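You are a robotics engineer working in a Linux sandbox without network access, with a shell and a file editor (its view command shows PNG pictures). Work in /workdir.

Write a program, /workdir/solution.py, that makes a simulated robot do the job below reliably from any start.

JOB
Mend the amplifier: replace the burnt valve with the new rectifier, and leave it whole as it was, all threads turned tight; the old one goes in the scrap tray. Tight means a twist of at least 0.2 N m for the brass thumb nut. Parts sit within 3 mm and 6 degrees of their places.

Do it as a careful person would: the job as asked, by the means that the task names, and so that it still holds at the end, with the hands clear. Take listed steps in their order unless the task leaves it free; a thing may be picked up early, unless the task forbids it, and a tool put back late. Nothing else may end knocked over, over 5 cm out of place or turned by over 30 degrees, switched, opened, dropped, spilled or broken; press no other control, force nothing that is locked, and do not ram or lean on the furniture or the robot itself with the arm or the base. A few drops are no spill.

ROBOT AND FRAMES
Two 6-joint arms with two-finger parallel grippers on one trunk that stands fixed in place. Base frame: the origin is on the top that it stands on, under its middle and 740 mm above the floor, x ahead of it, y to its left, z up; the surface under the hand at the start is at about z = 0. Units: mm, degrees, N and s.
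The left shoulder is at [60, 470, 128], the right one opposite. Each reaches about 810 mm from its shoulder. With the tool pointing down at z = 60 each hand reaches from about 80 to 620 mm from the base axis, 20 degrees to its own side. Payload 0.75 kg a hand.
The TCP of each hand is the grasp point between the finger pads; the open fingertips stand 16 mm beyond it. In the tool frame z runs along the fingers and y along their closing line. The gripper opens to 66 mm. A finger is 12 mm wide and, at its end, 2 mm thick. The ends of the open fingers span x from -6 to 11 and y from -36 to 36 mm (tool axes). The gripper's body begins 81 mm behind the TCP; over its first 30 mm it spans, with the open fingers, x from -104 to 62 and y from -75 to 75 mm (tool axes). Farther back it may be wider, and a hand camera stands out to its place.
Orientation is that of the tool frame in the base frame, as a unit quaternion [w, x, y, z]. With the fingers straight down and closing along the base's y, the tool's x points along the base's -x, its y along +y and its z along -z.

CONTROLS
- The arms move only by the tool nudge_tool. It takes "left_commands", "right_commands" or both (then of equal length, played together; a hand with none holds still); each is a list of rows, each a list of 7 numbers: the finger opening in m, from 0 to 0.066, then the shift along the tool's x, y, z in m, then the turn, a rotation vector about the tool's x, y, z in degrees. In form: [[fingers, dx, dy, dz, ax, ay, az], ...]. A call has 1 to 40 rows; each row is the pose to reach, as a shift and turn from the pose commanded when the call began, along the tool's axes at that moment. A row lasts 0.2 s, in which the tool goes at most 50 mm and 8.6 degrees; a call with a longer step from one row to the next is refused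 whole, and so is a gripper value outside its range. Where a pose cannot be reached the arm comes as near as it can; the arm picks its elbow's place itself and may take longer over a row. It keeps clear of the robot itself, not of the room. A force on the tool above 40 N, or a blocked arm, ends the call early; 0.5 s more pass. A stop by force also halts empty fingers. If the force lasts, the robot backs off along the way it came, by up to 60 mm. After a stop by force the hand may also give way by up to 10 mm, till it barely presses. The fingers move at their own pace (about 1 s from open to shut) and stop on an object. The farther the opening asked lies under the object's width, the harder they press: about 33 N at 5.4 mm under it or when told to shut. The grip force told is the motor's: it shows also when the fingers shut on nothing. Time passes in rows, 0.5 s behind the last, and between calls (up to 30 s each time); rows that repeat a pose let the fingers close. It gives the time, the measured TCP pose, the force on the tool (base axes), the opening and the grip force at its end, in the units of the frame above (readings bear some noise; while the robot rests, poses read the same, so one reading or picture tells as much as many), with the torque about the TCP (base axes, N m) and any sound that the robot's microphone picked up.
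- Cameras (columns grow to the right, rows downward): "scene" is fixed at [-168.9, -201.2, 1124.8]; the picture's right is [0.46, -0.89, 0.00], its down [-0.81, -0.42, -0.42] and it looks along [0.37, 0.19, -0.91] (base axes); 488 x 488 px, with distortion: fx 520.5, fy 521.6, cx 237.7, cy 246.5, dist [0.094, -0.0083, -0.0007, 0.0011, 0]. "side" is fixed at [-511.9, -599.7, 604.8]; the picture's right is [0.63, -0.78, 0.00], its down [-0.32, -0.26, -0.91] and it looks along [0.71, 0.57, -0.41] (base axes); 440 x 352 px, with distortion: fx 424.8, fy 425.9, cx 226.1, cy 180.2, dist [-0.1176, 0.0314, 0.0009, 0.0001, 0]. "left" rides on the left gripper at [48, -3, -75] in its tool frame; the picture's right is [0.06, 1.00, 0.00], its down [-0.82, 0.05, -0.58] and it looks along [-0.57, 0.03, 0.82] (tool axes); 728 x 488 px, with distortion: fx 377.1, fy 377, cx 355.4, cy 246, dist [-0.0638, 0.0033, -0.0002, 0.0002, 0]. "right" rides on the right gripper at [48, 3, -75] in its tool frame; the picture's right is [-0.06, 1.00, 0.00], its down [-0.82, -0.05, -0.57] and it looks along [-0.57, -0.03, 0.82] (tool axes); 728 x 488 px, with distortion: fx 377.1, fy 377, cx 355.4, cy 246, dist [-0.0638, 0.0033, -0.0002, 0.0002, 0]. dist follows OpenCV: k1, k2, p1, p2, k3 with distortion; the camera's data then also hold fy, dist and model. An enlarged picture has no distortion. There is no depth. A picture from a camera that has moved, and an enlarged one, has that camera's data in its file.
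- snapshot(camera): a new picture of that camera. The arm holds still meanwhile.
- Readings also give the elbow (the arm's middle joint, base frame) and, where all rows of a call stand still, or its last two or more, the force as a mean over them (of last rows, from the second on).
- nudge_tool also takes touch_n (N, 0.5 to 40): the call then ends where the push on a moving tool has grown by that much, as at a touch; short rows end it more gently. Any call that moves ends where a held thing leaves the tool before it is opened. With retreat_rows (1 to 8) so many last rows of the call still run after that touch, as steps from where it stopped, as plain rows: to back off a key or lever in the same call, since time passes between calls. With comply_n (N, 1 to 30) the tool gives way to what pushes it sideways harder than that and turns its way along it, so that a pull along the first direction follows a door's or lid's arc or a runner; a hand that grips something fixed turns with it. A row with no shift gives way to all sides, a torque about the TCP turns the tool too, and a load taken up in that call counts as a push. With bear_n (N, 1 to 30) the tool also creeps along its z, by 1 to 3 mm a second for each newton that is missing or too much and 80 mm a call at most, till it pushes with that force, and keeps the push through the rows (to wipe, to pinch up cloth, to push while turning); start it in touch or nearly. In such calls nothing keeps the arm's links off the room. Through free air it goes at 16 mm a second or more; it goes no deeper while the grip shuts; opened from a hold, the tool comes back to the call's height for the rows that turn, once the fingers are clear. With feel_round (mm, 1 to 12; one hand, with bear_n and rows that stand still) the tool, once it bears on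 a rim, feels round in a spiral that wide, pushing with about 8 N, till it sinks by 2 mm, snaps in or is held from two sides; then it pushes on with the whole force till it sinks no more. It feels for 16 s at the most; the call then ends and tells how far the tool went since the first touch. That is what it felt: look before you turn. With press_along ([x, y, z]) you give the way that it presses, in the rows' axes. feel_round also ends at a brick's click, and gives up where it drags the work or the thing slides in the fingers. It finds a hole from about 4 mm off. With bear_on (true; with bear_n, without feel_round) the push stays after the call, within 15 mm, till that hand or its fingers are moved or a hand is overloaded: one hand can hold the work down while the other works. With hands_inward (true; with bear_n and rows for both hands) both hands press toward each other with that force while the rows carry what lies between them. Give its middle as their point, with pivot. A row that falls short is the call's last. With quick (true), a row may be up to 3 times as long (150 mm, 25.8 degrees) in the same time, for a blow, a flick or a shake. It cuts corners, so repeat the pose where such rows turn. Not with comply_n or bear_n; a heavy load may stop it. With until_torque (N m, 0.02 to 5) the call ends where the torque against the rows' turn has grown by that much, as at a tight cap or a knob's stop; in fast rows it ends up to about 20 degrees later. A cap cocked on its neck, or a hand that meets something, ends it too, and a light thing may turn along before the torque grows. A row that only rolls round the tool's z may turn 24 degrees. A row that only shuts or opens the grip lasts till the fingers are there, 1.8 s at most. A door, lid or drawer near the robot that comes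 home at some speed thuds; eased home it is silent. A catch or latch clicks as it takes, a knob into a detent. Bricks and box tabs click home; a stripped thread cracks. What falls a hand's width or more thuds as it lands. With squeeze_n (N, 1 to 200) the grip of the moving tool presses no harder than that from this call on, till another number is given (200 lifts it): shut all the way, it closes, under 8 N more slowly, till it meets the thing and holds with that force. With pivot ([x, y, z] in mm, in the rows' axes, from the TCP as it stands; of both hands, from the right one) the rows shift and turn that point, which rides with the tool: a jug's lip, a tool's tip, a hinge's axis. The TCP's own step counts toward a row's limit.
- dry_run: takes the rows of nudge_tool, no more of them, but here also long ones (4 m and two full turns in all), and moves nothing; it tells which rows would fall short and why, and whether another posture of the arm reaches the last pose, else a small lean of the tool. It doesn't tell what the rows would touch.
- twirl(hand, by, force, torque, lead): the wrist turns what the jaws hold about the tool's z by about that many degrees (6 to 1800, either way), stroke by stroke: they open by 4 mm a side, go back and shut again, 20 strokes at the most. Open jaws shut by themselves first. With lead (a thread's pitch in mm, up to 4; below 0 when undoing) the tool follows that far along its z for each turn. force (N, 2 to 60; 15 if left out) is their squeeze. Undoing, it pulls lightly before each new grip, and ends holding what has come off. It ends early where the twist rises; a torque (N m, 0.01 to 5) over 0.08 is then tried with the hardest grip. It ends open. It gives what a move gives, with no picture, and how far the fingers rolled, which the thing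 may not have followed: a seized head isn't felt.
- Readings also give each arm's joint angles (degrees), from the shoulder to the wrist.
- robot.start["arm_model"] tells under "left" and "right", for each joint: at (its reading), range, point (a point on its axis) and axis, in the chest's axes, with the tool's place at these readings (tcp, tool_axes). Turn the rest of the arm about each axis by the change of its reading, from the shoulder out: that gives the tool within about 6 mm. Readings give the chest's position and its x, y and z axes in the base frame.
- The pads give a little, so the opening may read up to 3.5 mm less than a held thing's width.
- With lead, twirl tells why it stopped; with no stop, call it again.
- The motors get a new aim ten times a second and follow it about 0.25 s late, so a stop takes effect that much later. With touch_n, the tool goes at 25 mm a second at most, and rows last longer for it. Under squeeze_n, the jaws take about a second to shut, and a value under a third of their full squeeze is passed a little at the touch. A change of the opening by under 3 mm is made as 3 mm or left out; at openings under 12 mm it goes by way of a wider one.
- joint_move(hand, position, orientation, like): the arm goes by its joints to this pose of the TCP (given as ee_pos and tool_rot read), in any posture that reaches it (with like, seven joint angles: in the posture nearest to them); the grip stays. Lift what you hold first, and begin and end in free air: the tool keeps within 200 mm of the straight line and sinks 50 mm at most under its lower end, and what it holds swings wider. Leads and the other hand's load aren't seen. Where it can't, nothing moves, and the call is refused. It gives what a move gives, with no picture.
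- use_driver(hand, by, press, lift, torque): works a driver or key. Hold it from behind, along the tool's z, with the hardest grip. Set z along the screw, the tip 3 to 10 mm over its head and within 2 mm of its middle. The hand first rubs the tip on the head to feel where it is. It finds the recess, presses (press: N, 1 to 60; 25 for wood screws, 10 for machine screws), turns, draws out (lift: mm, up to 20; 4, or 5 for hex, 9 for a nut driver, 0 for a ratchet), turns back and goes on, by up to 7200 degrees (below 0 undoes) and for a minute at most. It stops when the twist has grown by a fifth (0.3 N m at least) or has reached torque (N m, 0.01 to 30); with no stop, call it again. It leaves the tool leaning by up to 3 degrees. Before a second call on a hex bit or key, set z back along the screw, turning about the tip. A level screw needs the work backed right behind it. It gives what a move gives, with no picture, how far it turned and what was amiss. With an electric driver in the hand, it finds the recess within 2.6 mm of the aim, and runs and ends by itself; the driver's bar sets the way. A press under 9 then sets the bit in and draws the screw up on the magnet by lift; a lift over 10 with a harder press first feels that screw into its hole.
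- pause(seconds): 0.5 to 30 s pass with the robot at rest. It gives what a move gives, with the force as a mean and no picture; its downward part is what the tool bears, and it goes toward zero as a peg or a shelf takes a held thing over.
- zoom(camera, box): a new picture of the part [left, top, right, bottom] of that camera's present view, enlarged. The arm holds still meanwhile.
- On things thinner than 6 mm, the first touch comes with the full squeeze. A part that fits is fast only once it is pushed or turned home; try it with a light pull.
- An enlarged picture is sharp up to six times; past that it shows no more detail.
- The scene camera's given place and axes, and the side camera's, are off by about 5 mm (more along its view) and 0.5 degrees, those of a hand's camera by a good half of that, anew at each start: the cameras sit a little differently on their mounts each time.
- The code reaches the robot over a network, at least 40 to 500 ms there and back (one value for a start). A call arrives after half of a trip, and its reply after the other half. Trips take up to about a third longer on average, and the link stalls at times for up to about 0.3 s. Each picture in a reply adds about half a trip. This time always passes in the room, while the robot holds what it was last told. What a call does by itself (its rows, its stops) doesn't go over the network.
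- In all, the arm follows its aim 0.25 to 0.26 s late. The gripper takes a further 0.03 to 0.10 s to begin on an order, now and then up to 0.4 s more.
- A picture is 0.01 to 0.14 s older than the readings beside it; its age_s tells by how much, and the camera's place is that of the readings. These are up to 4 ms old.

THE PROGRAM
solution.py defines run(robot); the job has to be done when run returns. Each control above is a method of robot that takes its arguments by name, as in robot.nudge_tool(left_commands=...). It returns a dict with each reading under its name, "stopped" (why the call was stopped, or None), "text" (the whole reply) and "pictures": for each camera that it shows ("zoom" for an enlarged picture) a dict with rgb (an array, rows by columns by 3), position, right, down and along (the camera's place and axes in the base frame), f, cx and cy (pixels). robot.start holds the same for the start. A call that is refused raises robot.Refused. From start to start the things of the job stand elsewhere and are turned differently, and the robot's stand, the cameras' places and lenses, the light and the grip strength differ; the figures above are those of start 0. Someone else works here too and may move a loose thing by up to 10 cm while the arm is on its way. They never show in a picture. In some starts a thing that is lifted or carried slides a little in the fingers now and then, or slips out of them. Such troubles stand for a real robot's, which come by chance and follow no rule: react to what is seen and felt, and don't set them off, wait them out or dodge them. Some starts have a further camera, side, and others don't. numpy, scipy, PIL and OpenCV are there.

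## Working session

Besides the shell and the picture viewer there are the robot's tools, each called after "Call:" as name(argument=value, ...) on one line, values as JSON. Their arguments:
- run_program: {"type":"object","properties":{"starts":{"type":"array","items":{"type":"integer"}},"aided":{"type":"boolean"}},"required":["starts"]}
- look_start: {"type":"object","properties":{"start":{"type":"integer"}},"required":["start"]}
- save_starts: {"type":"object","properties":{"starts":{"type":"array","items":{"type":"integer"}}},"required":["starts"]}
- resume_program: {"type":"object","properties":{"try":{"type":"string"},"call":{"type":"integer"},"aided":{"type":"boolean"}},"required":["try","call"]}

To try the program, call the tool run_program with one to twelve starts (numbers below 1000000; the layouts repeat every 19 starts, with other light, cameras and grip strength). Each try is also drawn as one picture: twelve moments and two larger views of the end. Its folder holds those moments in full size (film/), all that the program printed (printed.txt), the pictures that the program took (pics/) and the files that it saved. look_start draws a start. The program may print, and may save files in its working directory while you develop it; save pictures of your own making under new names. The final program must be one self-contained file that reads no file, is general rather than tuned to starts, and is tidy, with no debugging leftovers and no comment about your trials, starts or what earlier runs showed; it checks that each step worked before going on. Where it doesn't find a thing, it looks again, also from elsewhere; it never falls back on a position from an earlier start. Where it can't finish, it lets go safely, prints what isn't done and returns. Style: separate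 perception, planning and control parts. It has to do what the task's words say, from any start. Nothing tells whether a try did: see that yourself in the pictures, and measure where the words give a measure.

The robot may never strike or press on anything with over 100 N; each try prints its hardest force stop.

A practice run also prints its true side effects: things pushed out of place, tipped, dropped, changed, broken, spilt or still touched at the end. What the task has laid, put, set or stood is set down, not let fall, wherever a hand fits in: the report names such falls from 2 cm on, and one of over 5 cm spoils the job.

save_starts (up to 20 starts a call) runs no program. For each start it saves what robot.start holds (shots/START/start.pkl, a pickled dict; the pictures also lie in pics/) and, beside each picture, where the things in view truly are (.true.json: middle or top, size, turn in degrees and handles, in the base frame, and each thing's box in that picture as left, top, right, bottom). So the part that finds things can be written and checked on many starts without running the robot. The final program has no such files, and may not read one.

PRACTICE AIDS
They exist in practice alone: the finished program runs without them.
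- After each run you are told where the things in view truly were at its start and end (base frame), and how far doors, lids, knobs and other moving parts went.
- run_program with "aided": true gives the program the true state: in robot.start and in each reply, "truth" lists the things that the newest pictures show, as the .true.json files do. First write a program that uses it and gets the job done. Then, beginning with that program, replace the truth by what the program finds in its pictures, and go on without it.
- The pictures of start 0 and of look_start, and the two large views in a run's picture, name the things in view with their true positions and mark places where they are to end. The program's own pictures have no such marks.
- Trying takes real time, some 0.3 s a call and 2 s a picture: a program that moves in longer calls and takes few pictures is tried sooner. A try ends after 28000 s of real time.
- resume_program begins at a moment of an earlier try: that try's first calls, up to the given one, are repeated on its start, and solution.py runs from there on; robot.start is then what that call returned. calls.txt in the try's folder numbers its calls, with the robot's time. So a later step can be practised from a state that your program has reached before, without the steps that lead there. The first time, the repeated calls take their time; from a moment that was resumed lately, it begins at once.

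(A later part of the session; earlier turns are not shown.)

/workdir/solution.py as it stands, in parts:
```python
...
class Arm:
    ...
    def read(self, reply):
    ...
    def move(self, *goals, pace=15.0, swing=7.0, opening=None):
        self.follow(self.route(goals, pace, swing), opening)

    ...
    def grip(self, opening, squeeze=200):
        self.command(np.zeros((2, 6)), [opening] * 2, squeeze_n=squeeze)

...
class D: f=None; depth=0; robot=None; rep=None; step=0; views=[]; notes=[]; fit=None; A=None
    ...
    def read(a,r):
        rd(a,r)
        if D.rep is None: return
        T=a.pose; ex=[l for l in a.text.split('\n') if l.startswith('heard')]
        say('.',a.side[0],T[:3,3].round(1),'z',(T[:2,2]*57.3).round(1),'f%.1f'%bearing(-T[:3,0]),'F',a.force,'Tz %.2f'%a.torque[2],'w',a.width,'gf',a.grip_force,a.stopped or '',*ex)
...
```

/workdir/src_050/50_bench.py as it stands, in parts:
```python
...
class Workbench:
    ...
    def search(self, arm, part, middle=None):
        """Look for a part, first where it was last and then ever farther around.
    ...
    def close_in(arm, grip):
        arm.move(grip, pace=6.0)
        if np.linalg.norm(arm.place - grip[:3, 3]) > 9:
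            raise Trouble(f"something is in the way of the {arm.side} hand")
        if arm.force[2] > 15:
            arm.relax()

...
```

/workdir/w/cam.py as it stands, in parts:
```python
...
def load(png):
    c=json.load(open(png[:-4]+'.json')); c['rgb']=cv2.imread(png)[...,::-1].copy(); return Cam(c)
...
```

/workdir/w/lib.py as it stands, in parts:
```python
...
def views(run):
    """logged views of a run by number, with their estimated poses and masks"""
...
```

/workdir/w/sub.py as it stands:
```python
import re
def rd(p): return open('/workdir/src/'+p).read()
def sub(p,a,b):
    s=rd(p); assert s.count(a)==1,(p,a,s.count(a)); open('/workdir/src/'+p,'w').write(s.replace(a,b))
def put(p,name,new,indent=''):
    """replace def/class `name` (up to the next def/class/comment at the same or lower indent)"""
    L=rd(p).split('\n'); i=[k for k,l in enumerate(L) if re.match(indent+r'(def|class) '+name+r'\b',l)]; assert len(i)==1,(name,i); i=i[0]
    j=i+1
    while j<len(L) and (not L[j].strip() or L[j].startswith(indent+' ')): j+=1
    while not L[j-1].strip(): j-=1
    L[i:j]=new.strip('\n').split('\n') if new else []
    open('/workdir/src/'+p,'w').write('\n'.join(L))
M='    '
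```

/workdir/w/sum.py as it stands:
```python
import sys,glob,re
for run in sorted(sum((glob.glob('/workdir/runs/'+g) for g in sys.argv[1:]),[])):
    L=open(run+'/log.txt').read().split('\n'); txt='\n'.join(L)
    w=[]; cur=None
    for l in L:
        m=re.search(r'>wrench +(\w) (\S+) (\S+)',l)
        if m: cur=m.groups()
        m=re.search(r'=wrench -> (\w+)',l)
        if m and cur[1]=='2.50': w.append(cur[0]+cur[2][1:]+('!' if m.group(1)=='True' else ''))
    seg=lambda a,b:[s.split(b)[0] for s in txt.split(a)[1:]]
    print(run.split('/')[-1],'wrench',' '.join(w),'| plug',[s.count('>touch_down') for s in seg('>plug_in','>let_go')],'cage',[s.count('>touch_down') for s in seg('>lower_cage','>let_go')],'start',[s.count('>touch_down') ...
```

Call:
run_program(starts=[200,201,202,203,204,205,206,207,208,209,210,211], aided=true)

```text
start 200: the program ran to its end; ended at 1567 s after 816 calls; force stops 0; side effects: none; picture: runs/051_start200/film.png
truly, at the start (base frame, mm): valve cage middle [115.0, 60.0, 103.0], turned -90.0 degrees; rectifier middle [42.0, 273.0, 14.0], turned 138.0 degrees; brass thumb nut middle [115.0, 172.0, 60.0], turned -90.0 degrees; brass thumb nut middle [115.0, -52.0, 60.0], turned -90.0 degrees; amp scrap top [215.0, -220.0, 4.0], turned -90.0 degrees; amplifier chassis middle [155.0, 60.0, 56.0], turned -90.0 degrees; valve stand middle [185.0, 290.0, 9.0], turned -90.0 degrees; valve socket carton middle [465.0, -400.0, 40.0], turned -94.0 degrees; leaflet middle [361.0, 439.0, 133.0], turned -97.0 degrees; scrap tray middle [215.0, -220.0, 15.0], turned -90.0 degrees; packing slip carton middle [460.0, -730.0, 25.0], turned -86.0 degrees
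truly, at the end (base frame, mm): valve cage middle [115.0, 60.0, 103.0], turned -90.0 degrees; rectifier middle [115.0, 61.0, 99.0], turned -90.0 degrees; brass thumb nut middle [115.0, 172.0, 59.0], turned -63.0 degrees; brass thumb nut middle [115.0, -52.0, 59.0], turned -79.0 degrees; burnt valve middle [219.0, -218.0, 18.0], turned -5.0 degrees; amp scrap top [215.0, -220.0, 4.0], turned -90.0 degrees; leaflet middle [361.0, 439.0, 133.0], turned -97.0 degrees; valve stand middle [185.0, 290.0, 9.0], turned -90.0 degrees; valve socket carton middle [465.0, -400.0, 40.0], turned -94.0 degrees; scrap tray middle [215.0, -220.0, 15.0], turned -90.0 degrees
148: something is in the way of the right hand @take_cage_off>take_cage>approach>close_in
ALL STEPS DONE
calls 816 pics 126 clock 1567.0

start 201: the program ran to its end; ended at 1667 s after 732 calls; force stops 0; side effects: none; picture: runs/051_start201/film.png
truly, at the start (base frame, mm): valve cage middle [115.0, 60.0, 103.0], turned -90.0 degrees; output valve middle [115.0, 106.0, 99.0], turned -90.0 degrees; output valve middle [115.0, 14.0, 99.0], turned -90.0 degrees; rectifier middle [98.0, 314.0, 14.0], turned -5.0 degrees; brass thumb nut middle [115.0, 172.0, 60.0], turned -90.0 degrees; brass thumb nut middle [115.0, -52.0, 60.0], turned -90.0 degrees; burnt valve middle [115.0, 60.0, 99.0], turned -90.0 degrees; amp scrap top [215.0, -220.0, 4.0], turned -90.0 degrees; amplifier chassis middle [155.0, 60.0, 56.0], turned -90.0 degrees; valve stand middle [185.0, 290.0, 9.0], turned -90.0 degrees; scrap tray middle [215.0, -220.0, 15.0], turned -90.0 degrees; leaflet middle [405.0, 438.0, 133.0], turned -91.0 degrees
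truly, at the end (base frame, mm): valve cage middle [115.0, 61.0, 103.0], turned -90.0 degrees; output valve middle [115.0, 106.0, 99.0], turned -90.0 degrees; output valve middle [115.0, 14.0, 99.0], turned -90.0 degrees; rectifier middle [115.0, 60.0, 99.0], turned -90.0 degrees; brass thumb nut middle [115.0, 172.0, 59.0], turned 21.0 degrees; brass thumb nut middle [115.0, -52.0, 59.0], turned -5.0 degrees; burnt valve middle [215.0, -218.0, 18.0], turned -2.0 degrees; amp scrap top [215.0, -220.0, 4.0], turned -90.0 degrees; leaflet middle [405.0, 438.0, 133.0], turned -91.0 degrees; valve stand middle [185.0, 290.0, 9.0], turned -90.0 degrees; valve socket carton middle [465.0, -400.0, 40.0], turned -94.0 degrees; scrap tray middle [215.0, -220.0, 15.0], turned -90.0 degrees
ALL STEPS DONE
calls 732 pics 113 clock 1666.6

start 202: the program ran to its end; ended at 1842 s after 803 calls; force stops 0; side effects: none; picture: runs/051_start202/film.png
truly, at the start (base frame, mm): valve cage middle [115.0, 60.0, 103.0], turned -90.0 degrees; rectifier middle [-11.0, 246.0, 14.0], turned -175.0 degrees; brass thumb nut middle [115.0, 172.0, 60.0], turned -90.0 degrees; brass thumb nut middle [115.0, -52.0, 60.0], turned -90.0 degrees; burnt valve middle [115.0, 60.0, 99.0], turned -90.0 degrees; amp scrap top [215.0, -220.0, 4.0], turned -90.0 degrees; leaflet middle [379.0, 367.0, 133.0], turned -94.0 degrees; valve stand middle [185.0, 290.0, 9.0], turned -90.0 degrees; amplifier chassis middle [155.0, 60.0, 56.0], turned -90.0 degrees; valve socket carton middle [465.0, -400.0, 40.0], turned -94.0 degrees; scrap tray middle [215.0, -220.0, 15.0], turned -90.0 degrees; packing slip carton middle [460.0, -730.0, 25.0], turned -86.0 degrees
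truly, at the end (base frame, mm): valve cage middle [115.0, 61.0, 103.0], turned -91.0 degrees; rectifier middle [115.0, 60.0, 99.0], turned -90.0 degrees; brass thumb nut middle [115.0, 172.0, 59.0], turned -38.0 degrees; brass thumb nut middle [115.0, -52.0, 59.0], turned -38.0 degrees; burnt valve middle [217.0, -217.0, 18.0], turned -4.0 degrees; amp scrap top [215.0, -220.0, 4.0], turned -90.0 degrees; leaflet middle [379.0, 367.0, 133.0], turned -94.0 degrees; valve stand middle [185.0, 290.0, 9.0], turned -90.0 degrees; valve socket carton middle [465.0, -400.0, 40.0], turned -94.0 degrees; scrap tray middle [215.0, -220.0, 15.0], turned -90.0 degrees
ALL STEPS DONE
calls 803 pics 124 clock 1842.0

start 203: the program ran to its end; ended at 1724 s after 679 calls; force stops 0; side effects: none; picture: runs/051_start203/film.png
truly, at the start (base frame, mm): valve cage middle [115.0, 60.0, 103.0], turned -90.0 degrees; output valve middle [115.0, 14.0, 99.0], turned -90.0 degrees; rectifier middle [87.0, 309.0, 14.0], turned -47.0 degrees; brass thumb nut middle [115.0, 172.0, 60.0], turned -90.0 degrees; brass thumb nut middle [115.0, -52.0, 60.0], turned -90.0 degrees; burnt valve middle [115.0, 60.0, 99.0], turned -90.0 degrees; amp scrap top [215.0, -220.0, 4.0], turned -90.0 degrees; leaflet middle [395.0, 290.0, 133.0], turned -91.0 degrees; amplifier chassis middle [155.0, 60.0, 56.0], turned -90.0 degrees; scrap tray middle [215.0, -220.0, 15.0], turned -90.0 degrees; valve stand middle [185.0, 290.0, 9.0], turned -90.0 degrees
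truly, at the end (base frame, mm): valve cage middle [115.0, 61.0, 103.0], turned -90.0 degrees; output valve middle [115.0, 14.0, 99.0], turned -90.0 degrees; rectifier middle [115.0, 60.0, 99.0], turned -90.0 degrees; brass thumb nut middle [115.0, 172.0, 59.0], turned -9.0 degrees; brass thumb nut middle [115.0, -52.0, 59.0], turned -64.0 degrees; burnt valve middle [218.0, -221.0, 18.0], turned -6.0 degrees; amp scrap top [215.0, -220.0, 4.0], turned -90.0 degrees; leaflet middle [395.0, 290.0, 133.0], turned -91.0 degrees; valve stand middle [185.0, 290.0, 9.0], turned -90.0 degrees; valve socket carton middle [465.0, -400.0, 40.0], turned -94.0 degrees; scrap tray middle [215.0, -220.0, 15.0], turned -90.0 degrees
ALL STEPS DONE
calls 679 pics 107 clock 1723.4

start 204: the program ran to its end; ended at 1678 s after 730 calls; force stops 0; side effects: none; picture: runs/051_start204/film.png
truly, at the start (base frame, mm): valve cage middle [115.0, 10.0, 103.0], turned -90.0 degrees; output valve middle [115.0, 56.0, 99.0], turned -90.0 degrees; output valve middle [115.0, -36.0, 99.0], turned -90.0 degrees; rectifier middle [215.0, 190.0, 15.0], turned 94.0 degrees; brass thumb nut middle [115.0, 122.0, 60.0], turned -90.0 degrees; brass thumb nut middle [115.0, -102.0, 60.0], turned -90.0 degrees; burnt valve middle [115.0, 10.0, 99.0], turned -90.0 degrees; amp scrap top [215.0, -270.0, 4.0], turned -90.0 degrees; amplifier chassis middle [155.0, 10.0, 56.0], turned -90.0 degrees; leaflet middle [395.0, 260.0, 133.0], turned -93.0 degrees; scrap tray middle [215.0, -270.0, 15.0], turned -90.0 degrees; valve stand middle [185.0, 240.0, 9.0], turned -90.0 degrees; valve socket carton middle [465.0, -450.0, 40.0], turned -94.0 degrees
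truly, at the end (base frame, mm): valve cage middle [115.0, 10.0, 103.0], turned -90.0 degrees; output valve middle [115.0, 56.0, 99.0], turned -90.0 degrees; output valve middle [115.0, -36.0, 99.0], turned -90.0 degrees; rectifier middle [115.0, 10.0, 99.0], turned -90.0 degrees; brass thumb nut middle [115.0, 122.0, 59.0], turned 9.0 degrees; brass thumb nut middle [115.0, -102.0, 59.0], turned -21.0 degrees; burnt valve middle [213.0, -262.0, 18.0], turned 177.0 degrees; amp scrap top [215.0, -270.0, 4.0], turned -90.0 degrees; leaflet middle [395.0, 260.0, 133.0], turned -93.0 degrees; scrap tray middle [215.0, -270.0, 15.0], turned -90.0 degrees; valve socket carton middle [465.0, -450.0, 40.0], turned -94.0 degrees; valve stand middle [183.0, 243.0, 9.0], turned -88.0 degrees
ALL STEPS DONE
calls 730 pics 114 clock 1677.9

start 205: the program ran to its end; ended at 1591 s after 711 calls; force stops 0; side effects: none; picture: runs/051_start205/film.png
truly, at the start (base frame, mm): valve cage middle [215.0, 60.0, 103.0], turned -90.0 degrees; output valve middle [215.0, 106.0, 99.0], turned -90.0 degrees; output valve middle [215.0, 14.0, 99.0], turned -90.0 degrees; rectifier middle [163.0, 347.0, 14.0], turned -49.0 degrees; brass thumb nut middle [215.0, 172.0, 60.0], turned -90.0 degrees; brass thumb nut middle [215.0, -52.0, 60.0], turned -90.0 degrees; burnt valve middle [215.0, 60.0, 99.0], turned -90.0 degrees; amp scrap top [315.0, -220.0, 4.0], turned -90.0 degrees; amplifier chassis middle [255.0, 60.0, 56.0], turned -90.0 degrees; scrap tray middle [315.0, -220.0, 15.0], turned -90.0 degrees; valve stand middle [285.0, 290.0, 9.0], turned -90.0 degrees; leaflet middle [502.0, 389.0, 133.0], turned -96.0 degrees
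truly, at the end (base frame, mm): valve cage middle [216.0, 61.0, 103.0], turned -90.0 degrees; output valve middle [215.0, 106.0, 99.0], turned -90.0 degrees; output valve middle [215.0, 14.0, 99.0], turned -90.0 degrees; rectifier middle [215.0, 60.0, 99.0], turned -90.0 degrees; brass thumb nut middle [215.0, 172.0, 59.0], turned 55.0 degrees; brass thumb nut middle [215.0, -52.0, 59.0], turned -46.0 degrees; burnt valve middle [314.0, -218.0, 18.0], turned -177.0 degrees; amp scrap top [315.0, -220.0, 4.0], turned -90.0 degrees; valve stand middle [285.0, 290.0, 9.0], turned -90.0 degrees; leaflet middle [502.0, 389.0, 133.0], turned -96.0 degrees; scrap tray middle [315.0, -220.0, 15.0], turned -90.0 degrees
ALL STEPS DONE
calls 711 pics 115 clock 1590.7

start 206: the program ran to its end; ended at 1609 s after 672 calls; force stops 0; side effects: none; picture: runs/051_start206/film.png
truly, at the start (base frame, mm): valve cage middle [115.0, 60.0, 103.0], turned -90.0 degrees; output valve middle [115.0, 14.0, 99.0], turned -90.0 degrees; rectifier middle [246.0, 369.0, 14.0], turned -169.0 degrees; brass thumb nut middle [115.0, 172.0, 60.0], turned -90.0 degrees; brass thumb nut middle [115.0, -52.0, 60.0], turned -90.0 degrees; burnt valve middle [115.0, 60.0, 99.0], turned -90.0 degrees; amp scrap top [215.0, -220.0, 4.0], turned -90.0 degrees; leaflet middle [411.0, 299.0, 133.0], turned -86.0 degrees; valve socket carton middle [465.0, -400.0, 40.0], turned -94.0 degrees; amplifier chassis middle [155.0, 60.0, 56.0], turned -90.0 degrees; valve stand middle [185.0, 290.0, 9.0], turned -90.0 degrees; scrap tray middle [215.0, -220.0, 15.0], turned -90.0 degrees; packing slip carton middle [460.0, -730.0, 25.0], turned -86.0 degrees
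truly, at the end (base frame, mm): valve cage middle [115.0, 61.0, 103.0], turned -90.0 degrees; output valve middle [115.0, 14.0, 99.0], turned -90.0 degrees; rectifier middle [115.0, 60.0, 99.0], turned -90.0 degrees; brass thumb nut middle [115.0, 172.0, 59.0], turned -71.0 degrees; brass thumb nut middle [115.0, -52.0, 59.0], turned -31.0 degrees; burnt valve middle [216.0, -218.0, 18.0], turned -5.0 degrees; amp scrap top [215.0, -220.0, 4.0], turned -90.0 degrees; leaflet middle [411.0, 299.0, 133.0], turned -86.0 degrees; valve stand middle [185.0, 290.0, 9.0], turned -90.0 degrees; valve socket carton middle [465.0, -400.0, 40.0], turned -94.0 degrees; scrap tray middle [215.0, -220.0, 15.0], turned -90.0 degrees
ALL STEPS DONE
calls 672 pics 108 clock 1609.3

start 207: the program ran to its end; ended at 1747 s after 717 calls; force stops 0; side effects: none; picture: runs/051_start207/film.png
truly, at the start (base frame, mm): valve cage middle [115.0, 60.0, 103.0], turned -90.0 degrees; output valve middle [115.0, 106.0, 99.0], turned -90.0 degrees; output valve middle [115.0, 14.0, 99.0], turned -90.0 degrees; rectifier middle [-10.0, 142.0, 14.0], turned -133.0 degrees; brass thumb nut middle [115.0, 172.0, 60.0], turned -90.0 degrees; brass thumb nut middle [115.0, -52.0, 60.0], turned -90.0 degrees; burnt valve middle [115.0, 60.0, 99.0], turned -90.0 degrees; amp scrap top [215.0, -220.0, 4.0], turned -90.0 degrees; leaflet middle [387.0, 406.0, 133.0], turned -86.0 degrees; amplifier chassis middle [155.0, 60.0, 56.0], turned -90.0 degrees; valve stand middle [185.0, 290.0, 9.0], turned -90.0 degrees; scrap tray middle [215.0, -220.0, 15.0], turned -90.0 degrees
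truly, at the end (base frame, mm): valve cage middle [115.0, 61.0, 103.0], turned -90.0 degrees; output valve middle [115.0, 106.0, 99.0], turned -90.0 degrees; output valve middle [115.0, 14.0, 99.0], turned -90.0 degrees; rectifier middle [115.0, 60.0, 99.0], turned -90.0 degrees; brass thumb nut middle [115.0, 172.0, 59.0], turned 12.0 degrees; brass thumb nut middle [115.0, -52.0, 59.0], turned -46.0 degrees; burnt valve middle [214.0, -219.0, 18.0], turned -4.0 degrees; amp scrap top [215.0, -220.0, 4.0], turned -90.0 degrees; leaflet middle [387.0, 406.0, 133.0], turned -86.0 degrees; valve stand middle [185.0, 290.0, 9.0], turned -90.0 degrees; valve socket carton middle [465.0, -400.0, 40.0], turned -94.0 degrees; scrap tray middle [215.0, -220.0, 15.0], turned -90.0 degrees
ALL STEPS DONE
calls 717 pics 108 clock 1746.9

start 208: the program ran to its end; ended at 1808 s after 780 calls; force stops 0; side effects: none; picture: runs/051_start208/film.png
truly, at the start (base frame, mm): valve cage middle [115.0, 60.0, 103.0], turned -90.0 degrees; output valve middle [115.0, 106.0, 99.0], turned -90.0 degrees; output valve middle [115.0, 14.0, 99.0], turned -90.0 degrees; rectifier middle [99.0, 238.0, 14.0], turned 92.0 degrees; brass thumb nut middle [115.0, 172.0, 60.0], turned -90.0 degrees; brass thumb nut middle [115.0, -52.0, 60.0], turned -90.0 degrees; burnt valve middle [115.0, 60.0, 99.0], turned -90.0 degrees; amp scrap top [215.0, -220.0, 4.0], turned -90.0 degrees; leaflet middle [378.0, 237.0, 133.0], turned -88.0 degrees; valve stand middle [185.0, 290.0, 9.0], turned -90.0 degrees; amplifier chassis middle [155.0, 60.0, 56.0], turned -90.0 degrees; valve socket carton middle [465.0, -400.0, 40.0], turned -94.0 degrees; scrap tray middle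 [215.0, -220.0, 15.0], turned -90.0 degrees; packing slip carton middle [460.0, -730.0, 25.0], turned -86.0 degrees
truly, at the end (base frame, mm): valve cage middle [115.0, 59.0, 103.0], turned -90.0 degrees; output valve middle [116.0, 106.0, 99.0], turned -90.0 degrees; output valve middle [115.0, 14.0, 99.0], turned -90.0 degrees; rectifier middle [115.0, 60.0, 99.0], turned -90.0 degrees; brass thumb nut middle [116.0, 172.0, 59.0], turned 0.0 degrees; brass thumb nut middle [115.0, -52.0, 59.0], turned -72.0 degrees; burnt valve middle [214.0, -218.0, 18.0], turned -2.0 degrees; amp scrap top [215.0, -220.0, 4.0], turned -90.0 degrees; leaflet middle [378.0, 237.0, 133.0], turned -88.0 degrees; valve stand middle [185.0, 290.0, 9.0], turned -90.0 degrees; valve socket carton middle [465.0, -400.0, 40.0], turned -94.0 degrees; scrap tray middle [215.0, -220.0, 15.0], turned -90.0 degrees
164: the valve cage has slipped out of the fingers @take_cage_off>lift_cage>move>follow>send>command
ALL STEPS DONE
calls 780 pics 118 clock 1808.3

start 209: the program ran to its end; ended at 1580 s after 762 calls; force stops 0; side effects: none; picture: runs/051_start209/film.png
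truly, at the start (base frame, mm): valve cage middle [165.0, -40.0, 103.0], turned -90.0 degrees; output valve middle [165.0, 6.0, 99.0], turned -90.0 degrees; output valve middle [165.0, -86.0, 99.0], turned -90.0 degrees; rectifier middle [88.0, 211.0, 14.0], turned -136.0 degrees; brass thumb nut middle [165.0, 72.0, 60.0], turned -90.0 degrees; brass thumb nut middle [165.0, -152.0, 60.0], turned -90.0 degrees; burnt valve middle [165.0, -40.0, 99.0], turned -90.0 degrees; amp scrap top [265.0, -320.0, 4.0], turned -90.0 degrees; scrap tray middle [265.0, -320.0, 15.0], turned -90.0 degrees; leaflet middle [402.0, 215.0, 133.0], turned -90.0 degrees; amplifier chassis middle [205.0, -40.0, 56.0], turned -90.0 degrees; mixed part carton middle [505.0, 760.0, 50.0], turned -93.0 degrees; valve socket carton middle [515.0, -500.0, 40.0], turned -94.0 degrees; valve stand middle [235.0, 190.0, 9.0], turned -90.0 degrees
truly, at the end (base frame, mm): valve cage middle [166.0, -40.0, 103.0], turned -90.0 degrees; output valve middle [165.0, 6.0, 99.0], turned -90.0 degrees; output valve middle [165.0, -86.0, 99.0], turned -90.0 degrees; rectifier middle [165.0, -39.0, 99.0], turned -90.0 degrees; brass thumb nut middle [165.0, 72.0, 59.0], turned -36.0 degrees; brass thumb nut middle [165.0, -152.0, 59.0], turned -80.0 degrees; burnt valve middle [266.0, -319.0, 18.0], turned -4.0 degrees; amp scrap top [265.0, -320.0, 4.0], turned -90.0 degrees; scrap tray middle [265.0, -320.0, 15.0], turned -90.0 degrees; leaflet middle [402.0, 215.0, 133.0], turned -90.0 degrees; valve stand middle [235.0, 190.0, 9.0], turned -90.0 degrees; valve socket carton middle [515.0, -500.0, 40.0], turned -94.0 degrees
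ALL STEPS DONE
calls 762 pics 116 clock 1579.8

start 210: the program ran to its end; ended at 1626 s after 742 calls; force stops 0; side effects: none; picture: runs/051_start210/film.png
truly, at the start (base frame, mm): valve cage middle [115.0, 60.0, 103.0], turned -90.0 degrees; output valve middle [115.0, 106.0, 99.0], turned -90.0 degrees; output valve middle [115.0, 14.0, 99.0], turned -90.0 degrees; rectifier middle [-26.0, 171.0, 14.0], turned 85.0 degrees; brass thumb nut middle [115.0, 172.0, 60.0], turned -90.0 degrees; brass thumb nut middle [115.0, -52.0, 60.0], turned -90.0 degrees; burnt valve middle [115.0, 60.0, 99.0], turned -90.0 degrees; amp scrap top [215.0, -220.0, 4.0], turned -90.0 degrees; amplifier chassis middle [155.0, 60.0, 56.0], turned -90.0 degrees; scrap tray middle [215.0, -220.0, 15.0], turned -90.0 degrees; leaflet middle [367.0, 414.0, 133.0], turned -87.0 degrees; valve stand middle [185.0, 290.0, 9.0], turned -90.0 degrees
truly, at the end (base frame, mm): valve cage middle [114.0, 60.0, 103.0], turned -90.0 degrees; output valve middle [115.0, 106.0, 99.0], turned -90.0 degrees; output valve middle [115.0, 14.0, 99.0], turned -90.0 degrees; rectifier middle [115.0, 61.0, 99.0], turned -90.0 degrees; brass thumb nut middle [115.0, 172.0, 59.0], turned -27.0 degrees; brass thumb nut middle [115.0, -52.0, 59.0], turned -71.0 degrees; burnt valve middle [216.0, -220.0, 18.0], turned -4.0 degrees; amp scrap top [215.0, -220.0, 4.0], turned -90.0 degrees; leaflet middle [367.0, 414.0, 133.0], turned -87.0 degrees; valve stand middle [185.0, 290.0, 9.0], turned -90.0 degrees; valve socket carton middle [465.0, -400.0, 40.0], turned -94.0 degrees; scrap tray middle [215.0, -220.0, 15.0], turned -90.0 degrees
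ALL STEPS DONE
calls 742 pics 111 clock 1626.0

start 211: the program ran to its end; ended at 1575 s after 673 calls; force stops 0; side effects: none; picture: runs/051_start211/film.png
truly, at the start (base frame, mm): valve cage middle [115.0, 10.0, 103.0], turned -90.0 degrees; output valve middle [115.0, 56.0, 99.0], turned -90.0 degrees; rectifier middle [100.0, 218.0, 14.0], turned 23.0 degrees; brass thumb nut middle [115.0, 122.0, 60.0], turned -90.0 degrees; brass thumb nut middle [115.0, -102.0, 60.0], turned -90.0 degrees; burnt valve middle [115.0, 10.0, 99.0], turned -90.0 degrees; amp scrap top [215.0, -270.0, 4.0], turned -90.0 degrees; scrap tray middle [215.0, -270.0, 15.0], turned -90.0 degrees; leaflet middle [396.0, 244.0, 133.0], turned -86.0 degrees; amplifier chassis middle [155.0, 10.0, 56.0], turned -90.0 degrees; valve socket carton middle [465.0, -450.0, 40.0], turned -94.0 degrees; valve stand middle [185.0, 240.0, 9.0], turned -90.0 degrees
truly, at the end (base frame, mm): valve cage middle [115.0, 10.0, 103.0], turned -90.0 degrees; output valve middle [115.0, 56.0, 99.0], turned -90.0 degrees; rectifier middle [115.0, 10.0, 99.0], turned -90.0 degrees; brass thumb nut middle [115.0, 122.0, 59.0], turned -31.0 degrees; brass thumb nut middle [115.0, -102.0, 59.0], turned -55.0 degrees; burnt valve middle [216.0, -264.0, 18.0], turned 177.0 degrees; amp scrap top [215.0, -270.0, 4.0], turned -90.0 degrees; leaflet middle [396.0, 244.0, 133.0], turned -86.0 degrees; scrap tray middle [215.0, -270.0, 15.0], turned -90.0 degrees; valve socket carton middle [465.0, -450.0, 40.0], turned -94.0 degrees; valve stand middle [185.0, 240.0, 9.0], turned -90.0 degrees
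ALL STEPS DONE
calls 673 pics 106 clock 1575.2
```

```bash
cd /workdir; python3 w/sum.py '051_*'; for s in 200 201 202 203 204 205 206 207 208 209 210 211; do grep TWIST runs/051_start$s/log.txt | python3 -c "
import sys,re,ast
import numpy as np
last={};fr={}
for l in sys.stdin:
    m=re.search(r'TWIST (\w) (\S+) (\[.*\]) yaw (\S+)',l); a=ast.literal_eval(m.group(3))
    if float(m.group(2))>5: fr[m.group(1)]=np.median(a); last[m.group(1)]=[]
    else: last[m.group(1)].append(round(a[-2]-fr[m.group(1)],2))
print($s,{k:[float(x) for x in v] for k,v in last.items()})"; done; awk '$1>=136 && $1<=160' runs/051_start200/log.txt | grep -v fits | cut -c1-170 | head -60
```

```text
051_start200 wrench  | plug [1] cage [1] start [1, 1] search 1 rec 1 stays TTTTTTTTFT wind 0
051_start201 wrench  | plug [1] cage [1] start [2, 1] search 1 rec 0 stays TTTTTTT wind 1
051_start202 wrench  | plug [1] cage [1] start [1, 1] search 0 rec 0 stays TTTTTTTT wind 1
051_start203 wrench  | plug [1] cage [1] start [2, 1] search 0 rec 0 stays TTTTTTT wind 0
051_start204 wrench  | plug [1] cage [1] start [1, 1] search 0 rec 0 stays TTTTTTTT wind 0
051_start205 wrench  | plug [1] cage [1] start [1, 1] search 1 rec 0 stays TTTTTTT wind 0
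051_start206 wrench  | plug [1] cage [1] start [2, 1] search 1 rec 0 stays TTTTTTT wind 0
051_start207 wrench  | plug [1] cage [1] start [1, 1] search 1 rec 0 stays TTTTTTT wind 0
051_start208 wrench  | plug [1] cage [1] start [1, 1] search 1 rec 1 stays TTTTTTTT wind 0
051_start209 wrench  | plug [1] cage [1] start [1, 1] search 0 rec 0 stays TTTTTTT wind 0
051_start210 wrench  | plug [1] cage [1] start [1, 1] search 0 rec 0 stays TTTTTTT wind 2
051_start211 wrench  | plug [1] cage [1] start [1, 1] search 0 rec 0 stays TTTTTTTT wind 0
200 {'r': [0.26, 0.26, 0.22, 0.24, 0.2, 0.3], 'l': [0.31]}
201 {'r': [0.32], 'l': [0.36]}
202 {'r': [0.26, 0.23, 0.24, 0.3], 'l': [0.25, 0.27, 0.18, 0.21, 0.22, 0.26]}
203 {'r': [0.32], 'l': [0.44]}
204 {'r': [0.34], 'l': [0.26, 0.26, 0.29]}
205 {'r': [0.25, 0.31], 'l': [0.27, 0.25, 0.32]}
206 {'r': [0.31], 'l': [0.36]}
207 {'r': [0.16, 0.26, 0.36], 'l': [0.24, 0.3]}
208 {'r': [0.34], 'l': [0.22, 0.22, 0.26, 0.34]}
209 {'r': [0.26, 0.29, 0.22, 0.24, 0.2, 0.26], 'l': [0.29, 0.24, 0.3]}
210 {'r': [0.31], 'l': [0.32]}
211 {'r': [0.34], 'l': [0.32]}
 136   512    . r [  2.6 -69.9 283.9] z [-0.  11.7] f89.8 F [ -1.8 -10.3  -5.8] Tz -0.08 w 66.0 gf 0.0 
 137   512   pic 22 right 
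 137   512   sight R True 0.74/199 moved [-0.5 -0.5  0.2  0.  -0.1  0.2]
 137   512  =look_at -> pic22  
 137   512  =spot  valve cage pic22 -> True mid [  1.2  -2.6 106.5] true [  1.   1. 103.] yaw -90.0 tilt 0 
 137   512  >approach  R valve cage  58.00 48
 137   512   =cage_grip R  valve cage -> T([  0.   0. 131.] b-90.0 z[ 0. 10. -1.])  
 137   512   >travel  R T([ -0.2 -10.  191.9] b-89.7 z[ 0.9  8.2 -1. ]) 66.00
 138   514    . r [ -2.7  -7.3 188.3] z [0.8 7.9] f90.4 F [ -0.7 -12.3  -4.9] Tz 0.11 w 66.0 gf 0.0 
 139   514   pic 23 right 
 139   514   sight R True 0.93/161 moved [-0.4 -0.2  0.2 -0.  -0.1  0.1]
 139   514   =spot  valve cage pic23 -> True mid [  0.1   0.6 102.9] true [  1.   1. 103.] yaw -90.0 tilt 0 
 139   514   >settle R T([ -0.   -7.4 178.2] b-90.0 z[ 0.1  9.7 -1. ]) within=0.70
 140   515    . r [  1.7  -6.2 174.1] z [0.4 9.2] f89.9 F [ 1.4 14.1  2.4] Tz -0.08 w 66.0 gf 0.0 
 141   516    . r [  0.8  -7.2 175.8] z [0.1 9.4] f90.0 F [2.4 9.3 0.4] Tz -0.07 w 66.0 gf 0.0 
 142   516    . r [  0.8  -7.1 178.6] z [0.1 9.8] f90.0 F [ 2.1 13.3  1.7] Tz 0.06 w 66.0 gf 0.1 
 143   517    . r [ -0.6  -8.5 179.2] z [-0.2  9.8] f90.0 F [ 1.8 15.3  3. ] Tz 0.05 w 66.0 gf 0.1 
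 144   518    . r [ -0.7  -7.8 179.2] z [-0.2 10. ] f90.0 F [ 1.5 12.3  2.7] Tz 0.02 w 66.0 gf 0.1 
 145   519    . r [ -0.7  -7.9 179.3] z [-0.2 10. ] f90.0 F [ 2.5 12.2  2.6] Tz 0.03 w 66.0 gf 0.0 
 146   520    . r [  0.3  -7.6 179.4] z [ 0.2 10.5] f90.0 F [1.1 8.2 0.1] Tz 0.05 w 66.0 gf 0.0 
 146   520   =settle -> 0.37  
 147   520   pic 24 right 
 147   520   =stays valve cage pic24 -> True  
 148   523   . r [  1.    0.6 140.8] z [ 0.1 10.7] f89.9 F [0.2 1.5 3.2] Tz 0.04 w 66.0 gf 0.0 
 148   523   !! TROUBLE something is in the way of the right hand
 148   523 RECOVER 148: something is in the way of the right hand @take_cage_off>take_cage>approach>close_in
 149   524 . l [124.  382.5 350.1] z [-0.  -0.4] f-0.1 F [ 0.2 -0.8  0. ] Tz 0.00 w 44.6 gf 0.2 
 149   524 . r [  0.8   0.2 140. ] z [ 0.1 10.6] f89.9 F [-0.5  1.6  3. ] Tz 0.04 w 66.0 gf 0.0 
 150   526 . r [  1.1  -0.4 139.1] z [ 0.1 10.3] f89.9 F [-0.7 -3.4  0.2] Tz -0.01 w 66.0 gf 0.1 
 151   526 . r [  1.1  -0.4 139.1] z [ 0.1 10.3] f89.9 F [-1.9 -3.2  0.1] Tz -0.05 w 66.0 gf 0.0 
 152   528 . r [  1.7  -1.  172.8] z [0.3 9.9] f89.6 F [ -0.8 -12.4  -4.4] Tz 0.07 w 66.0 gf 0.1 
 152   528 >rest  L
 152   528 >take_cage 
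 152   528  >look_at  R [  0.1   0.6 102.9] 280 89.93
 152   528   >travel  R T([  2.2 -69.7 281.4] b-90.1 z[ 0.  11.9 -1. ]) 66.00
 153   530    . r [  4.3 -65.5 277.2] z [-0.  12.1] f90.1 F [ 1.3 10.   6.1] Tz -0.10 w 66.0 gf 0.1 
 154   530   pic 25 right 
 154   530   sight R True 0.70/180 moved [ 0.6 -0.3  0.2  0.1  0.1  0.2]
 154   530  =look_at -> pic25  
 154   530  =spot  valve cage pic25 -> True mid [  0.6  -3.3 107.1] true [  1.   1. 103.] yaw -90.0 tilt 0 
 154   530  >approach  R valve cage  58.00 48
 154   530   =cage_grip R  valve cage -> T([  0.   0. 131.] b-90.0 z[ 0. 10. -1.])  
 154   530   >travel  R T([  0.2 -10.6 192.5] b-89.4 z[ 0.2  8.1 -1. ]) 66.00
 155   531    . r [ -0.3 -11.4 193.3] z [0.1 8. ] f90.5 F [ -0.6 -12.1  -4.3] Tz 0.05 w 66.0 gf 0.1 
 156   531   pic 26 right 
 156   531   sight R True 0.92/162 moved [-0.3 -0.1 -0.  -0.  -0.  -0. ]
 156   531   =spot  valve cage pic26 -> True mid [  0.    0.4 103. ] true [  1.   1. 103.] yaw -90.0 tilt 0 
 156   531   >settle R T([  0.   -7.7 178.3] b-90.0 z[-0.   9.7 -1. ]) within=0.70
 157   532    . r [  0.6  -9.  176.1] z [-0.   9.3] f90.0 F [ 1.2 13.6  2.1] Tz 0.02 w 66.0 gf 0.1 
 158   533    . r [  0.9  -9.  177. ] z [-0.   9.5] f89.9 F [ 0.6  0.1 -3.2] Tz 0.06 w 66.0 gf 0.1 
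 159   534    . r [ -0.1  -7.8 179.4] z [-0.   9.7] f90.0 F [ 0.6 -2.1 -4.2] Tz 0.04 w 66.0 gf 0.0 
 159   534   =settle -> 0.18  
 160   534   pic 27 right 
 160   534   =stays valve cage pic27 -> True  
```

```bash
cd /workdir; cat > /tmp/a.py <<'E'
import pickle,sys
V=pickle.load(open(sys.argv[1]+'/views.pkl','rb'))
last=None
for v in V:
    t=v['truth'].get(sys.argv[2])
    s=(t['centre'],t['yaw']) if t else None
    if s!=last: print(v['no'],v['call'],s); last=s
E
python3 /tmp/a.py runs/051_start204 'valve stand';  grep -E "=spot  rect|lying_grip|>grasp|STEP 6" runs/051_start204/log.txt | cut -c1-170
```

```text
2 5 ([185.0, 240.0, 9.0], -90.0)
36 203 ([183.0, 243.0, 9.0], -88.0)
  21    56 =spot  rectifier pic11 -> True mid [ 99.8 180.4  15.1] true [100. 180.  15.] yaw 94.0 tilt 92 cpu6
  50   286   >grasp  L left thumb nut
 103   535   >grasp  R right thumb nut
 133   569  >grasp  R valve cage
 164   616  >grasp  R burnt valve gently=True
 191   661 #### STEP 6 put the new rectifier in
 192   664   =lying_grip L  rectifier True -> None  
 192   664   =lying_grip L  rectifier False -> (T([128.5 185.7  22.3] b6.6 z[-14.4  -9.   -1. ]),42)  
 195   674   =spot  rectifier pic34 -> True mid [ 99.1 179.4  14.2] true [100. 180.  15.] yaw 94.0 tilt 92 
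 200   681  >grasp  L rectifier
 215   700  =spot  rectifier pic38 -> True mid [-170.8  128.5   15. ] true [-171.  128.   15.] yaw 168.0 tilt 91 
 215   700   =lying_grip L  rectifier True -> (T([-167.7  148.2   18.5] b-98.9 z[ -2.3 -14.6  -1. ]),42)  
 218   707   =spot  rectifier pic39 -> True mid [-172.4  128.5   13.3] true [-171.  128.   15.] yaw 168.0 tilt 91 
 223   714  >grasp  L rectifier
 243   742   =spot  rectifier pic43 -> True mid [-202.   134.7   46. ] true [-203.  134.   47.] yaw 98.0 tilt 0 
 246   748  =spot  rectifier pic44 -> True mid [-202.3  134.1   46.5] true [-203.  134.   47.] yaw 98.0 tilt 0 
 249   751  =spot  rectifier pic46 -> True mid [-203.5  133.3   46.2] true [-203.  134.   47.] yaw 98.0 tilt 0 
 252   755   =spot  rectifier pic48 -> True mid [-204.   133.9   46.5] true [-203.  134.   47.] yaw 98.0 tilt 0 
 262   767  >grasp  L rectifier gently=True
 293   817 =spot  rectifier pic53 -> True mid [-0.   0.1 99.8] true [ 0.  0. 99.] yaw -90.0 tilt 0 
 307   838  >grasp  R valve cage
 392   941   >grasp  R right thumb nut
 567  1307   >grasp  L left thumb nut
```

```bash
cd /workdir; cat > /tmp/ed.py <<'E'
exec(open('/workdir/w/sub.py').read())
sub('50_bench.py','''        arm.move(grip, pace=6.0)
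        if np.linalg.norm(arm.place - grip[:3, 3]) > 9:
''','''        arm.move(grip, pace=6.0)
        if np.linalg.norm(arm.place - grip[:3, 3]) > 9 and abs(arm.force[2]) < 8:
            arm.move(grip, pace=6.0)  # stiff joints may fall short in free air, too
        if np.linalg.norm(arm.place - grip[:3, 3]) > 9:
''')
E
python3 /tmp/ed.py; python3 w/lint.py | grep -v "unused local"; awk 'length>120' src/*; python3 w/build.py; wc solution.py; sed -n 1,330p solution.py
```

```text
undefined y in top 0
undefined box in top 0
undefined force in top 0
attrs never defined set()
  2701  15730 127520 solution.py
"""Replace the burnt rectifier valve of an amplifier with two soft, loosely calibrated arms.

Units are mm, degrees, N and N m.  Poses are 4 x 4 matrices.  Unless said otherwise they
are given in the bench frame: it is fixed to the amplifier, with its origin on the mat
under the middle socket, x toward the transformers, y along the valves and z up.
"""
import contextlib
import copy
import itertools

import cv2
import numpy as np
from scipy.spatial.transform import Rotation


class Trouble(Exception):
    """A step that could not be done."""


def needed(found, what):
    if found is None:
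        raise Trouble(f"found no {what}")
    return found


# ======================================================================================
# Geometry
# ======================================================================================

EX, EY, EZ = np.eye(3)


def unit(v):
    v = np.asarray(v, float)
    return v / (np.linalg.norm(v, axis=-1, keepdims=True) + 1e-12)


def turn(vector):
    """The rotation matrix of a rotation vector."""
    return cv2.Rodrigues(np.radians(np.asarray(vector, float)))[0]


def turn_vector(matrix):
    return np.degrees(Rotation.from_matrix(matrix).as_rotvec())


def pose(place=(0, 0, 0), axes=None):
    T = np.eye(4)
    T[:3, 3] = place
    if axes is not None:
        T[:3, :3] = axes
    return T


def step(x):
    """The pose of a shift and a rotation vector."""
    return pose(x[:3], turn(x[3:6]))


def step_of(T):
    return np.r_[T[:3, 3], turn_vector(T[:3, :3])]


def inverse(T):
    return pose(-T[:3, :3].T @ T[:3, 3], T[:3, :3].T)


def carry(T, points):
    return np.asarray(points, float) @ T[:3, :3].T + T[:3, 3]


def shifted(T, by):
    return pose(by) @ T


def spin(angle):
    return pose(axes=turn([0, 0, angle]))


def difference(goal, now):
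    """Shift and turn from one pose to another, along the axes they are given in."""
    return np.r_[goal[:3, 3] - now[:3, 3], turn_vector(goal[:3, :3] @ now[:3, :3].T)]


def blend(a, b, share):
    d = difference(b, a) * share
    return pose(a[:3, 3] + d[:3], turn(d[3:]) @ a[:3, :3])


def heading(angle):
    return np.array([np.cos(np.radians(angle)), np.sin(np.radians(angle)), 0.0])


def bearing(v):
    return float(np.degrees(np.arctan2(v[1], v[0])))


def wrap(angle, period=360.0):
    return (angle + period / 2) % period - period / 2


def angle_between(a, b):
    return float(np.degrees(np.arccos(np.clip(unit(a) @ unit(b), -1, 1))))


def angle_about(axis, a, b):
    """The turn about an axis that takes the direction a nearest to b."""
    return float(np.degrees(np.arctan2(axis @ np.cross(a, b), a @ b - (a @ axis) * (b @ axis))))


def level(T):
    """The pose stood upright."""
    return pose(T[:3, 3]) @ spin(bearing(T[:3, 0]))


def box_points(box, spacing=20.0):
    """Points all over the faces of a box."""
    ticks = [np.linspace(a, b, int(np.ceil((b - a) / spacing)) + 1) for a, b in zip(*box)]
    points = np.stack(np.meshgrid(*ticks, indexing="ij"), -1).reshape(-1, 3)
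    return points[((points == box[0]) | (points == box[1])).any(1)]


def disc_points(radius, count=12):
    """Points on the rim of a level disc, half way in, and in its middle."""
    rim = np.array([heading(a) for a in np.arange(count) * 360.0 / count]) * radius
    return np.vstack([rim, rim / 2, np.zeros(3)])


def grid_points(middle, reach, spacing):
    """Points of a grid on the mat within `reach` of a point, the nearest first."""
    ticks = np.arange(-(reach // spacing), reach // spacing + 1) * spacing
    points = sorted(((x, y, 0.0) for x in ticks for y in ticks if np.hypot(x, y) <= reach), key=np.linalg.norm)
    return np.array(points) + [middle[0], middle[1], 0]


def hand_pose(place, facing, lean=0.0):
    """Fingers down and the hand camera looking toward the bearing `facing`.

    With a positive lean the fingertips point ahead, along that bearing.
    """
    return pose(place, turn([0, 0, facing]) @ turn([0, 180 - lean, 0]))


# ======================================================================================
# Perception: cameras and the fit of edge models to pictures
# ======================================================================================

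class View:
    """A picture with its lens and its camera's pose; `blind` masks what hides the scene."""

    def __init__(self, picture):
        self.image = np.asarray(picture["rgb"], np.float32)
        self.height, self.width = self.image.shape[:2]
        u, _, v = np.linalg.svd(np.array([picture[k] for k in ("right", "down", "along")], float).T)
        self.pose = pose(picture["position"], u @ v)
        self.focal = np.array([picture["f"], picture.get("fy") or picture["f"]], float)
        self.centre = np.array([picture["cx"], picture["cy"]], float)
        dist = picture.get("dist")
        self.dist = np.zeros(5) if dist is None else np.asarray(dist, float)
        self.blind = np.zeros((self.height, self.width), bool)

    @property
    def eye(self):
        return self.pose[:3, 3]

    def at(self, new_pose):
        view = copy.copy(self)
        view.pose = new_pose
        return view

    def unmasked(self):
        view = copy.copy(self)
        view.blind = np.zeros_like(self.blind)
        return view

    def balanced(self, gains):
        """The view with its red, green and blue scaled; what is glaring white stays so."""
        view = copy.copy(self)
        view.image = np.minimum(self.image * (gains + (1 - gains) * (self.image / 255) ** 8), 255).astype(np.float32)
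        return view

    def depth(self, points):
        return (np.asarray(points, float) - self.eye) @ self.pose[:3, 2]

    def pixels(self, points):
        d = (np.asarray(points, float) - self.eye) @ self.pose[:3, :3]
        z = np.maximum(d[..., 2], 1.0)
        x, y = d[..., 0] / z, d[..., 1] / z
        k1, k2, p1, p2 = self.dist[:4]
        r2 = np.minimum(x * x + y * y, 2.0)
        gain = 1 + k1 * r2 + k2 * r2 * r2
        bent = np.stack([x * gain + 2 * p1 * x * y + p2 * (r2 + 2 * x * x),
                         y * gain + 2 * p2 * x * y + p1 * (r2 + 2 * y * y)], -1)
        return bent * self.focal + self.centre

    def rays(self, pixels):
        flat = (np.asarray(pixels, float) - self.centre) / self.focal
        flat = cv2.undistortPoints(flat.reshape(-1, 1, 2), np.eye(3), self.dist).reshape(flat.shape)
        return unit(np.concatenate([flat, np.ones(flat.shape[:-1] + (1,))], -1) @ self.pose[:3, :3].T)

    def on_level(self, pixels, z):
        """Where the rays of these pixels meet the level z."""
        rays = self.rays(pixels)
        return self.eye + rays * ((z - self.eye[2]) / np.minimum(rays[..., 2], -1e-3))[..., None]

    def shows(self, points, margin=4):
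        u = self.pixels(points)
        inside = ((u[..., 0] > margin) & (u[..., 0] < self.width - 1 - margin) & (u[..., 1] > margin)
                  & (u[..., 1] < self.height - 1 - margin) & (self.depth(points) > 20))
        column = np.clip(u[..., 0], 0, self.width - 1).astype(int)
        row = np.clip(u[..., 1], 0, self.height - 1).astype(int)
        return inside & ~self.blind[row, column]

    def outline(self, points, grow=0):
        """A mask of the convex hull of these points in the picture."""
        mask = np.zeros((self.height, self.width), np.uint8)
        hull = cv2.convexHull(np.clip(self.pixels(points), -2e4, 2e4).astype(np.int32))
        cv2.fillConvexPoly(mask, hull, 1)
        if grow:
            cv2.polylines(mask, [hull], True, 1, 2 * int(grow) + 1)
        return mask > 0

    def without(self, points, grow=4):
        """The view with the convex hull of these points masked."""
        view = copy.copy(self)
        view.blind = self.blind | self.outline(points, grow)
        return view

    def colours(self, points):
        return sample(self.image, self.pixels(points))

    def mask(self, *colours):
        """The pixels that have one of these colours: ranges of hue, saturation and value."""
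        hue, saturation, value = cv2.split(cv2.cvtColor(cv2.blur(self.image, (3, 3)) / 255, cv2.COLOR_RGB2HSV))
        mask = np.zeros(hue.shape, bool)
        for (h0, h1), (s0, s1), (v0, v1) in colours:
            mask |= (((hue - h0) % 360 <= h1 - h0) & (saturation >= s0) & (saturation <= s1)
                     & (value >= v0) & (value <= v1))
        return mask & ~self.blind

    def painted(self, *colours):
        """The view in black and grey: grey where it has one of these colours."""
        view = copy.copy(self)
        view.image = cv2.blur(np.dstack([self.mask(*colours).astype(np.float32) * 200] * 3), (3, 3))
        return view

    def patches(self, colours, z, areas):
        """The middles, on the level z, of the patches of these colours whose size in mm2 is within `areas`."""
        mask = cv2.morphologyEx(self.mask(*colours).astype(np.uint8), cv2.MORPH_CLOSE, np.ones((5, 5), np.uint8))
        _, _, stats, middles = cv2.connectedComponentsWithStats(mask)
        if len(middles) < 2:
            return []
        points = self.on_level(middles[1:], z)
        sizes = stats[1:, cv2.CC_STAT_AREA] * (self.depth(points) / self.focal[0]) ** 2
        return list(points[(sizes > areas[0]) & (sizes < areas[1]) & (self.depth(points) < 620)])


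def sample(image, pixels):
    flat = np.asarray(pixels, np.float32).reshape(-1, 2)
    count = len(flat)
    flat = np.vstack([flat, np.zeros((-count % 1024, 2), np.float32)]).reshape(-1, 1024, 2)
    values = cv2.remap(image, flat, None, cv2.INTER_LINEAR, borderMode=cv2.BORDER_REPLICATE)
    return values.reshape((-1,) + image.shape[2:])[:count].reshape(np.shape(pixels)[:-1] + image.shape[2:])


# An edge model is an array with a row for each sample: its point, the edge's direction, the
# outward normal and a polarity (1: darker inside, -1: lighter inside, 0: either).

def edge_rows(points, along, outward, polarity):
    points = np.asarray(points, float)
    return np.c_[points, np.broadcast_to(along, points.shape), np.broadcast_to(outward, points.shape),
                 np.full(len(points), float(polarity))]


def line_edges(a, b, outward, polarity, count):
    a, b = np.asarray(a, float), np.asarray(b, float)
    shares = (np.arange(count)[:, None] + 0.5) / count
    return edge_rows(a + shares * (b - a), unit(b - a), outward, polarity)


def ring_edges(centre, radius, polarity=0, count=24):
    out = np.array([heading(a) for a in np.arange(count) * 360.0 / count])
    return edge_rows(np.asarray(centre, float) + radius * out, np.cross(EZ, out), out, polarity)


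def flank_edges(centre, radius, z0, z1, eye, polarity=0, count=8):
    """The two outlines of an upright cylinder."""
    centre = np.array([centre[0], centre[1], 0.0])
    toward = (eye - centre) * [1, 1, 0]
    spread = np.degrees(np.arccos(min(radius / (np.linalg.norm(toward) + 1e-9), 1.0)))
    rows = []
    for sign in (-1, 1):
        out = heading(bearing(toward) + sign * spread)
        foot = centre + radius * out
        rows.append(line_edges(foot + z0 * EZ, foot + z1 * EZ, out, polarity, count))
    return np.vstack(rows)


def box_edges(box, eye, polarity=0, rounding=0.0, spacing=4.0, creases=False):
    """The outline of a box as seen from `eye`, and its near edges if `creases`."""
    corners = np.array(box, float)
    rows = [np.zeros((0, 10))]
    for axis in range(3):
        a, b = [i for i in range(3) if i != axis]
        length = corners[1, axis] - corners[0, axis] - 2 * rounding - 2
        count = int(length / spacing)
        for side_a, side_b in ((0, 0), (0, 1), (1, 0), (1, 1)):
            na, nb = np.eye(3)[a] * (2 * side_a - 1), np.eye(3)[b] * (2 * side_b - 1)
            start = np.zeros(3)
            start[[axis, a, b]] = corners[0, axis] + rounding + 1, corners[side_a, a], corners[side_b, b]
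            facing = int((eye - start) @ na > 0) + int((eye - start) @ nb > 0)
            if count < 1 or facing == 0 or (facing == 2 and not creases):
                continue
            out = unit(na + nb if facing == 2 else np.cross(np.eye(3)[axis], eye - start))
            out *= np.sign(out @ (na + nb))
            if nb[2] >= 0:
                start += rounding * (out - na - nb)
            rows.append(line_edges(start, start + length * np.eye(3)[axis], out, polarity * (facing == 1), count))
    return np.vstack(rows)


def behind(points, eye, boxes, margin=0.8):
    """Which points are hidden from the eye by one of the boxes."""
    hidden = np.zeros(len(points), bool)
    sight = eye - points
    sight = np.where(abs(sight) < 1e-9, 1e-9, sight)
    for low, high in boxes:
        t0, t1 = (np.add(low, margin) - points) / sight, (np.subtract(high, margin) - points) / sight
        enter, leave = np.minimum(t0, t1).max(1), np.maximum(t0, t1).min(1)
        hidden |= (enter < leave) & (leave > 0) & (enter < 1)
```

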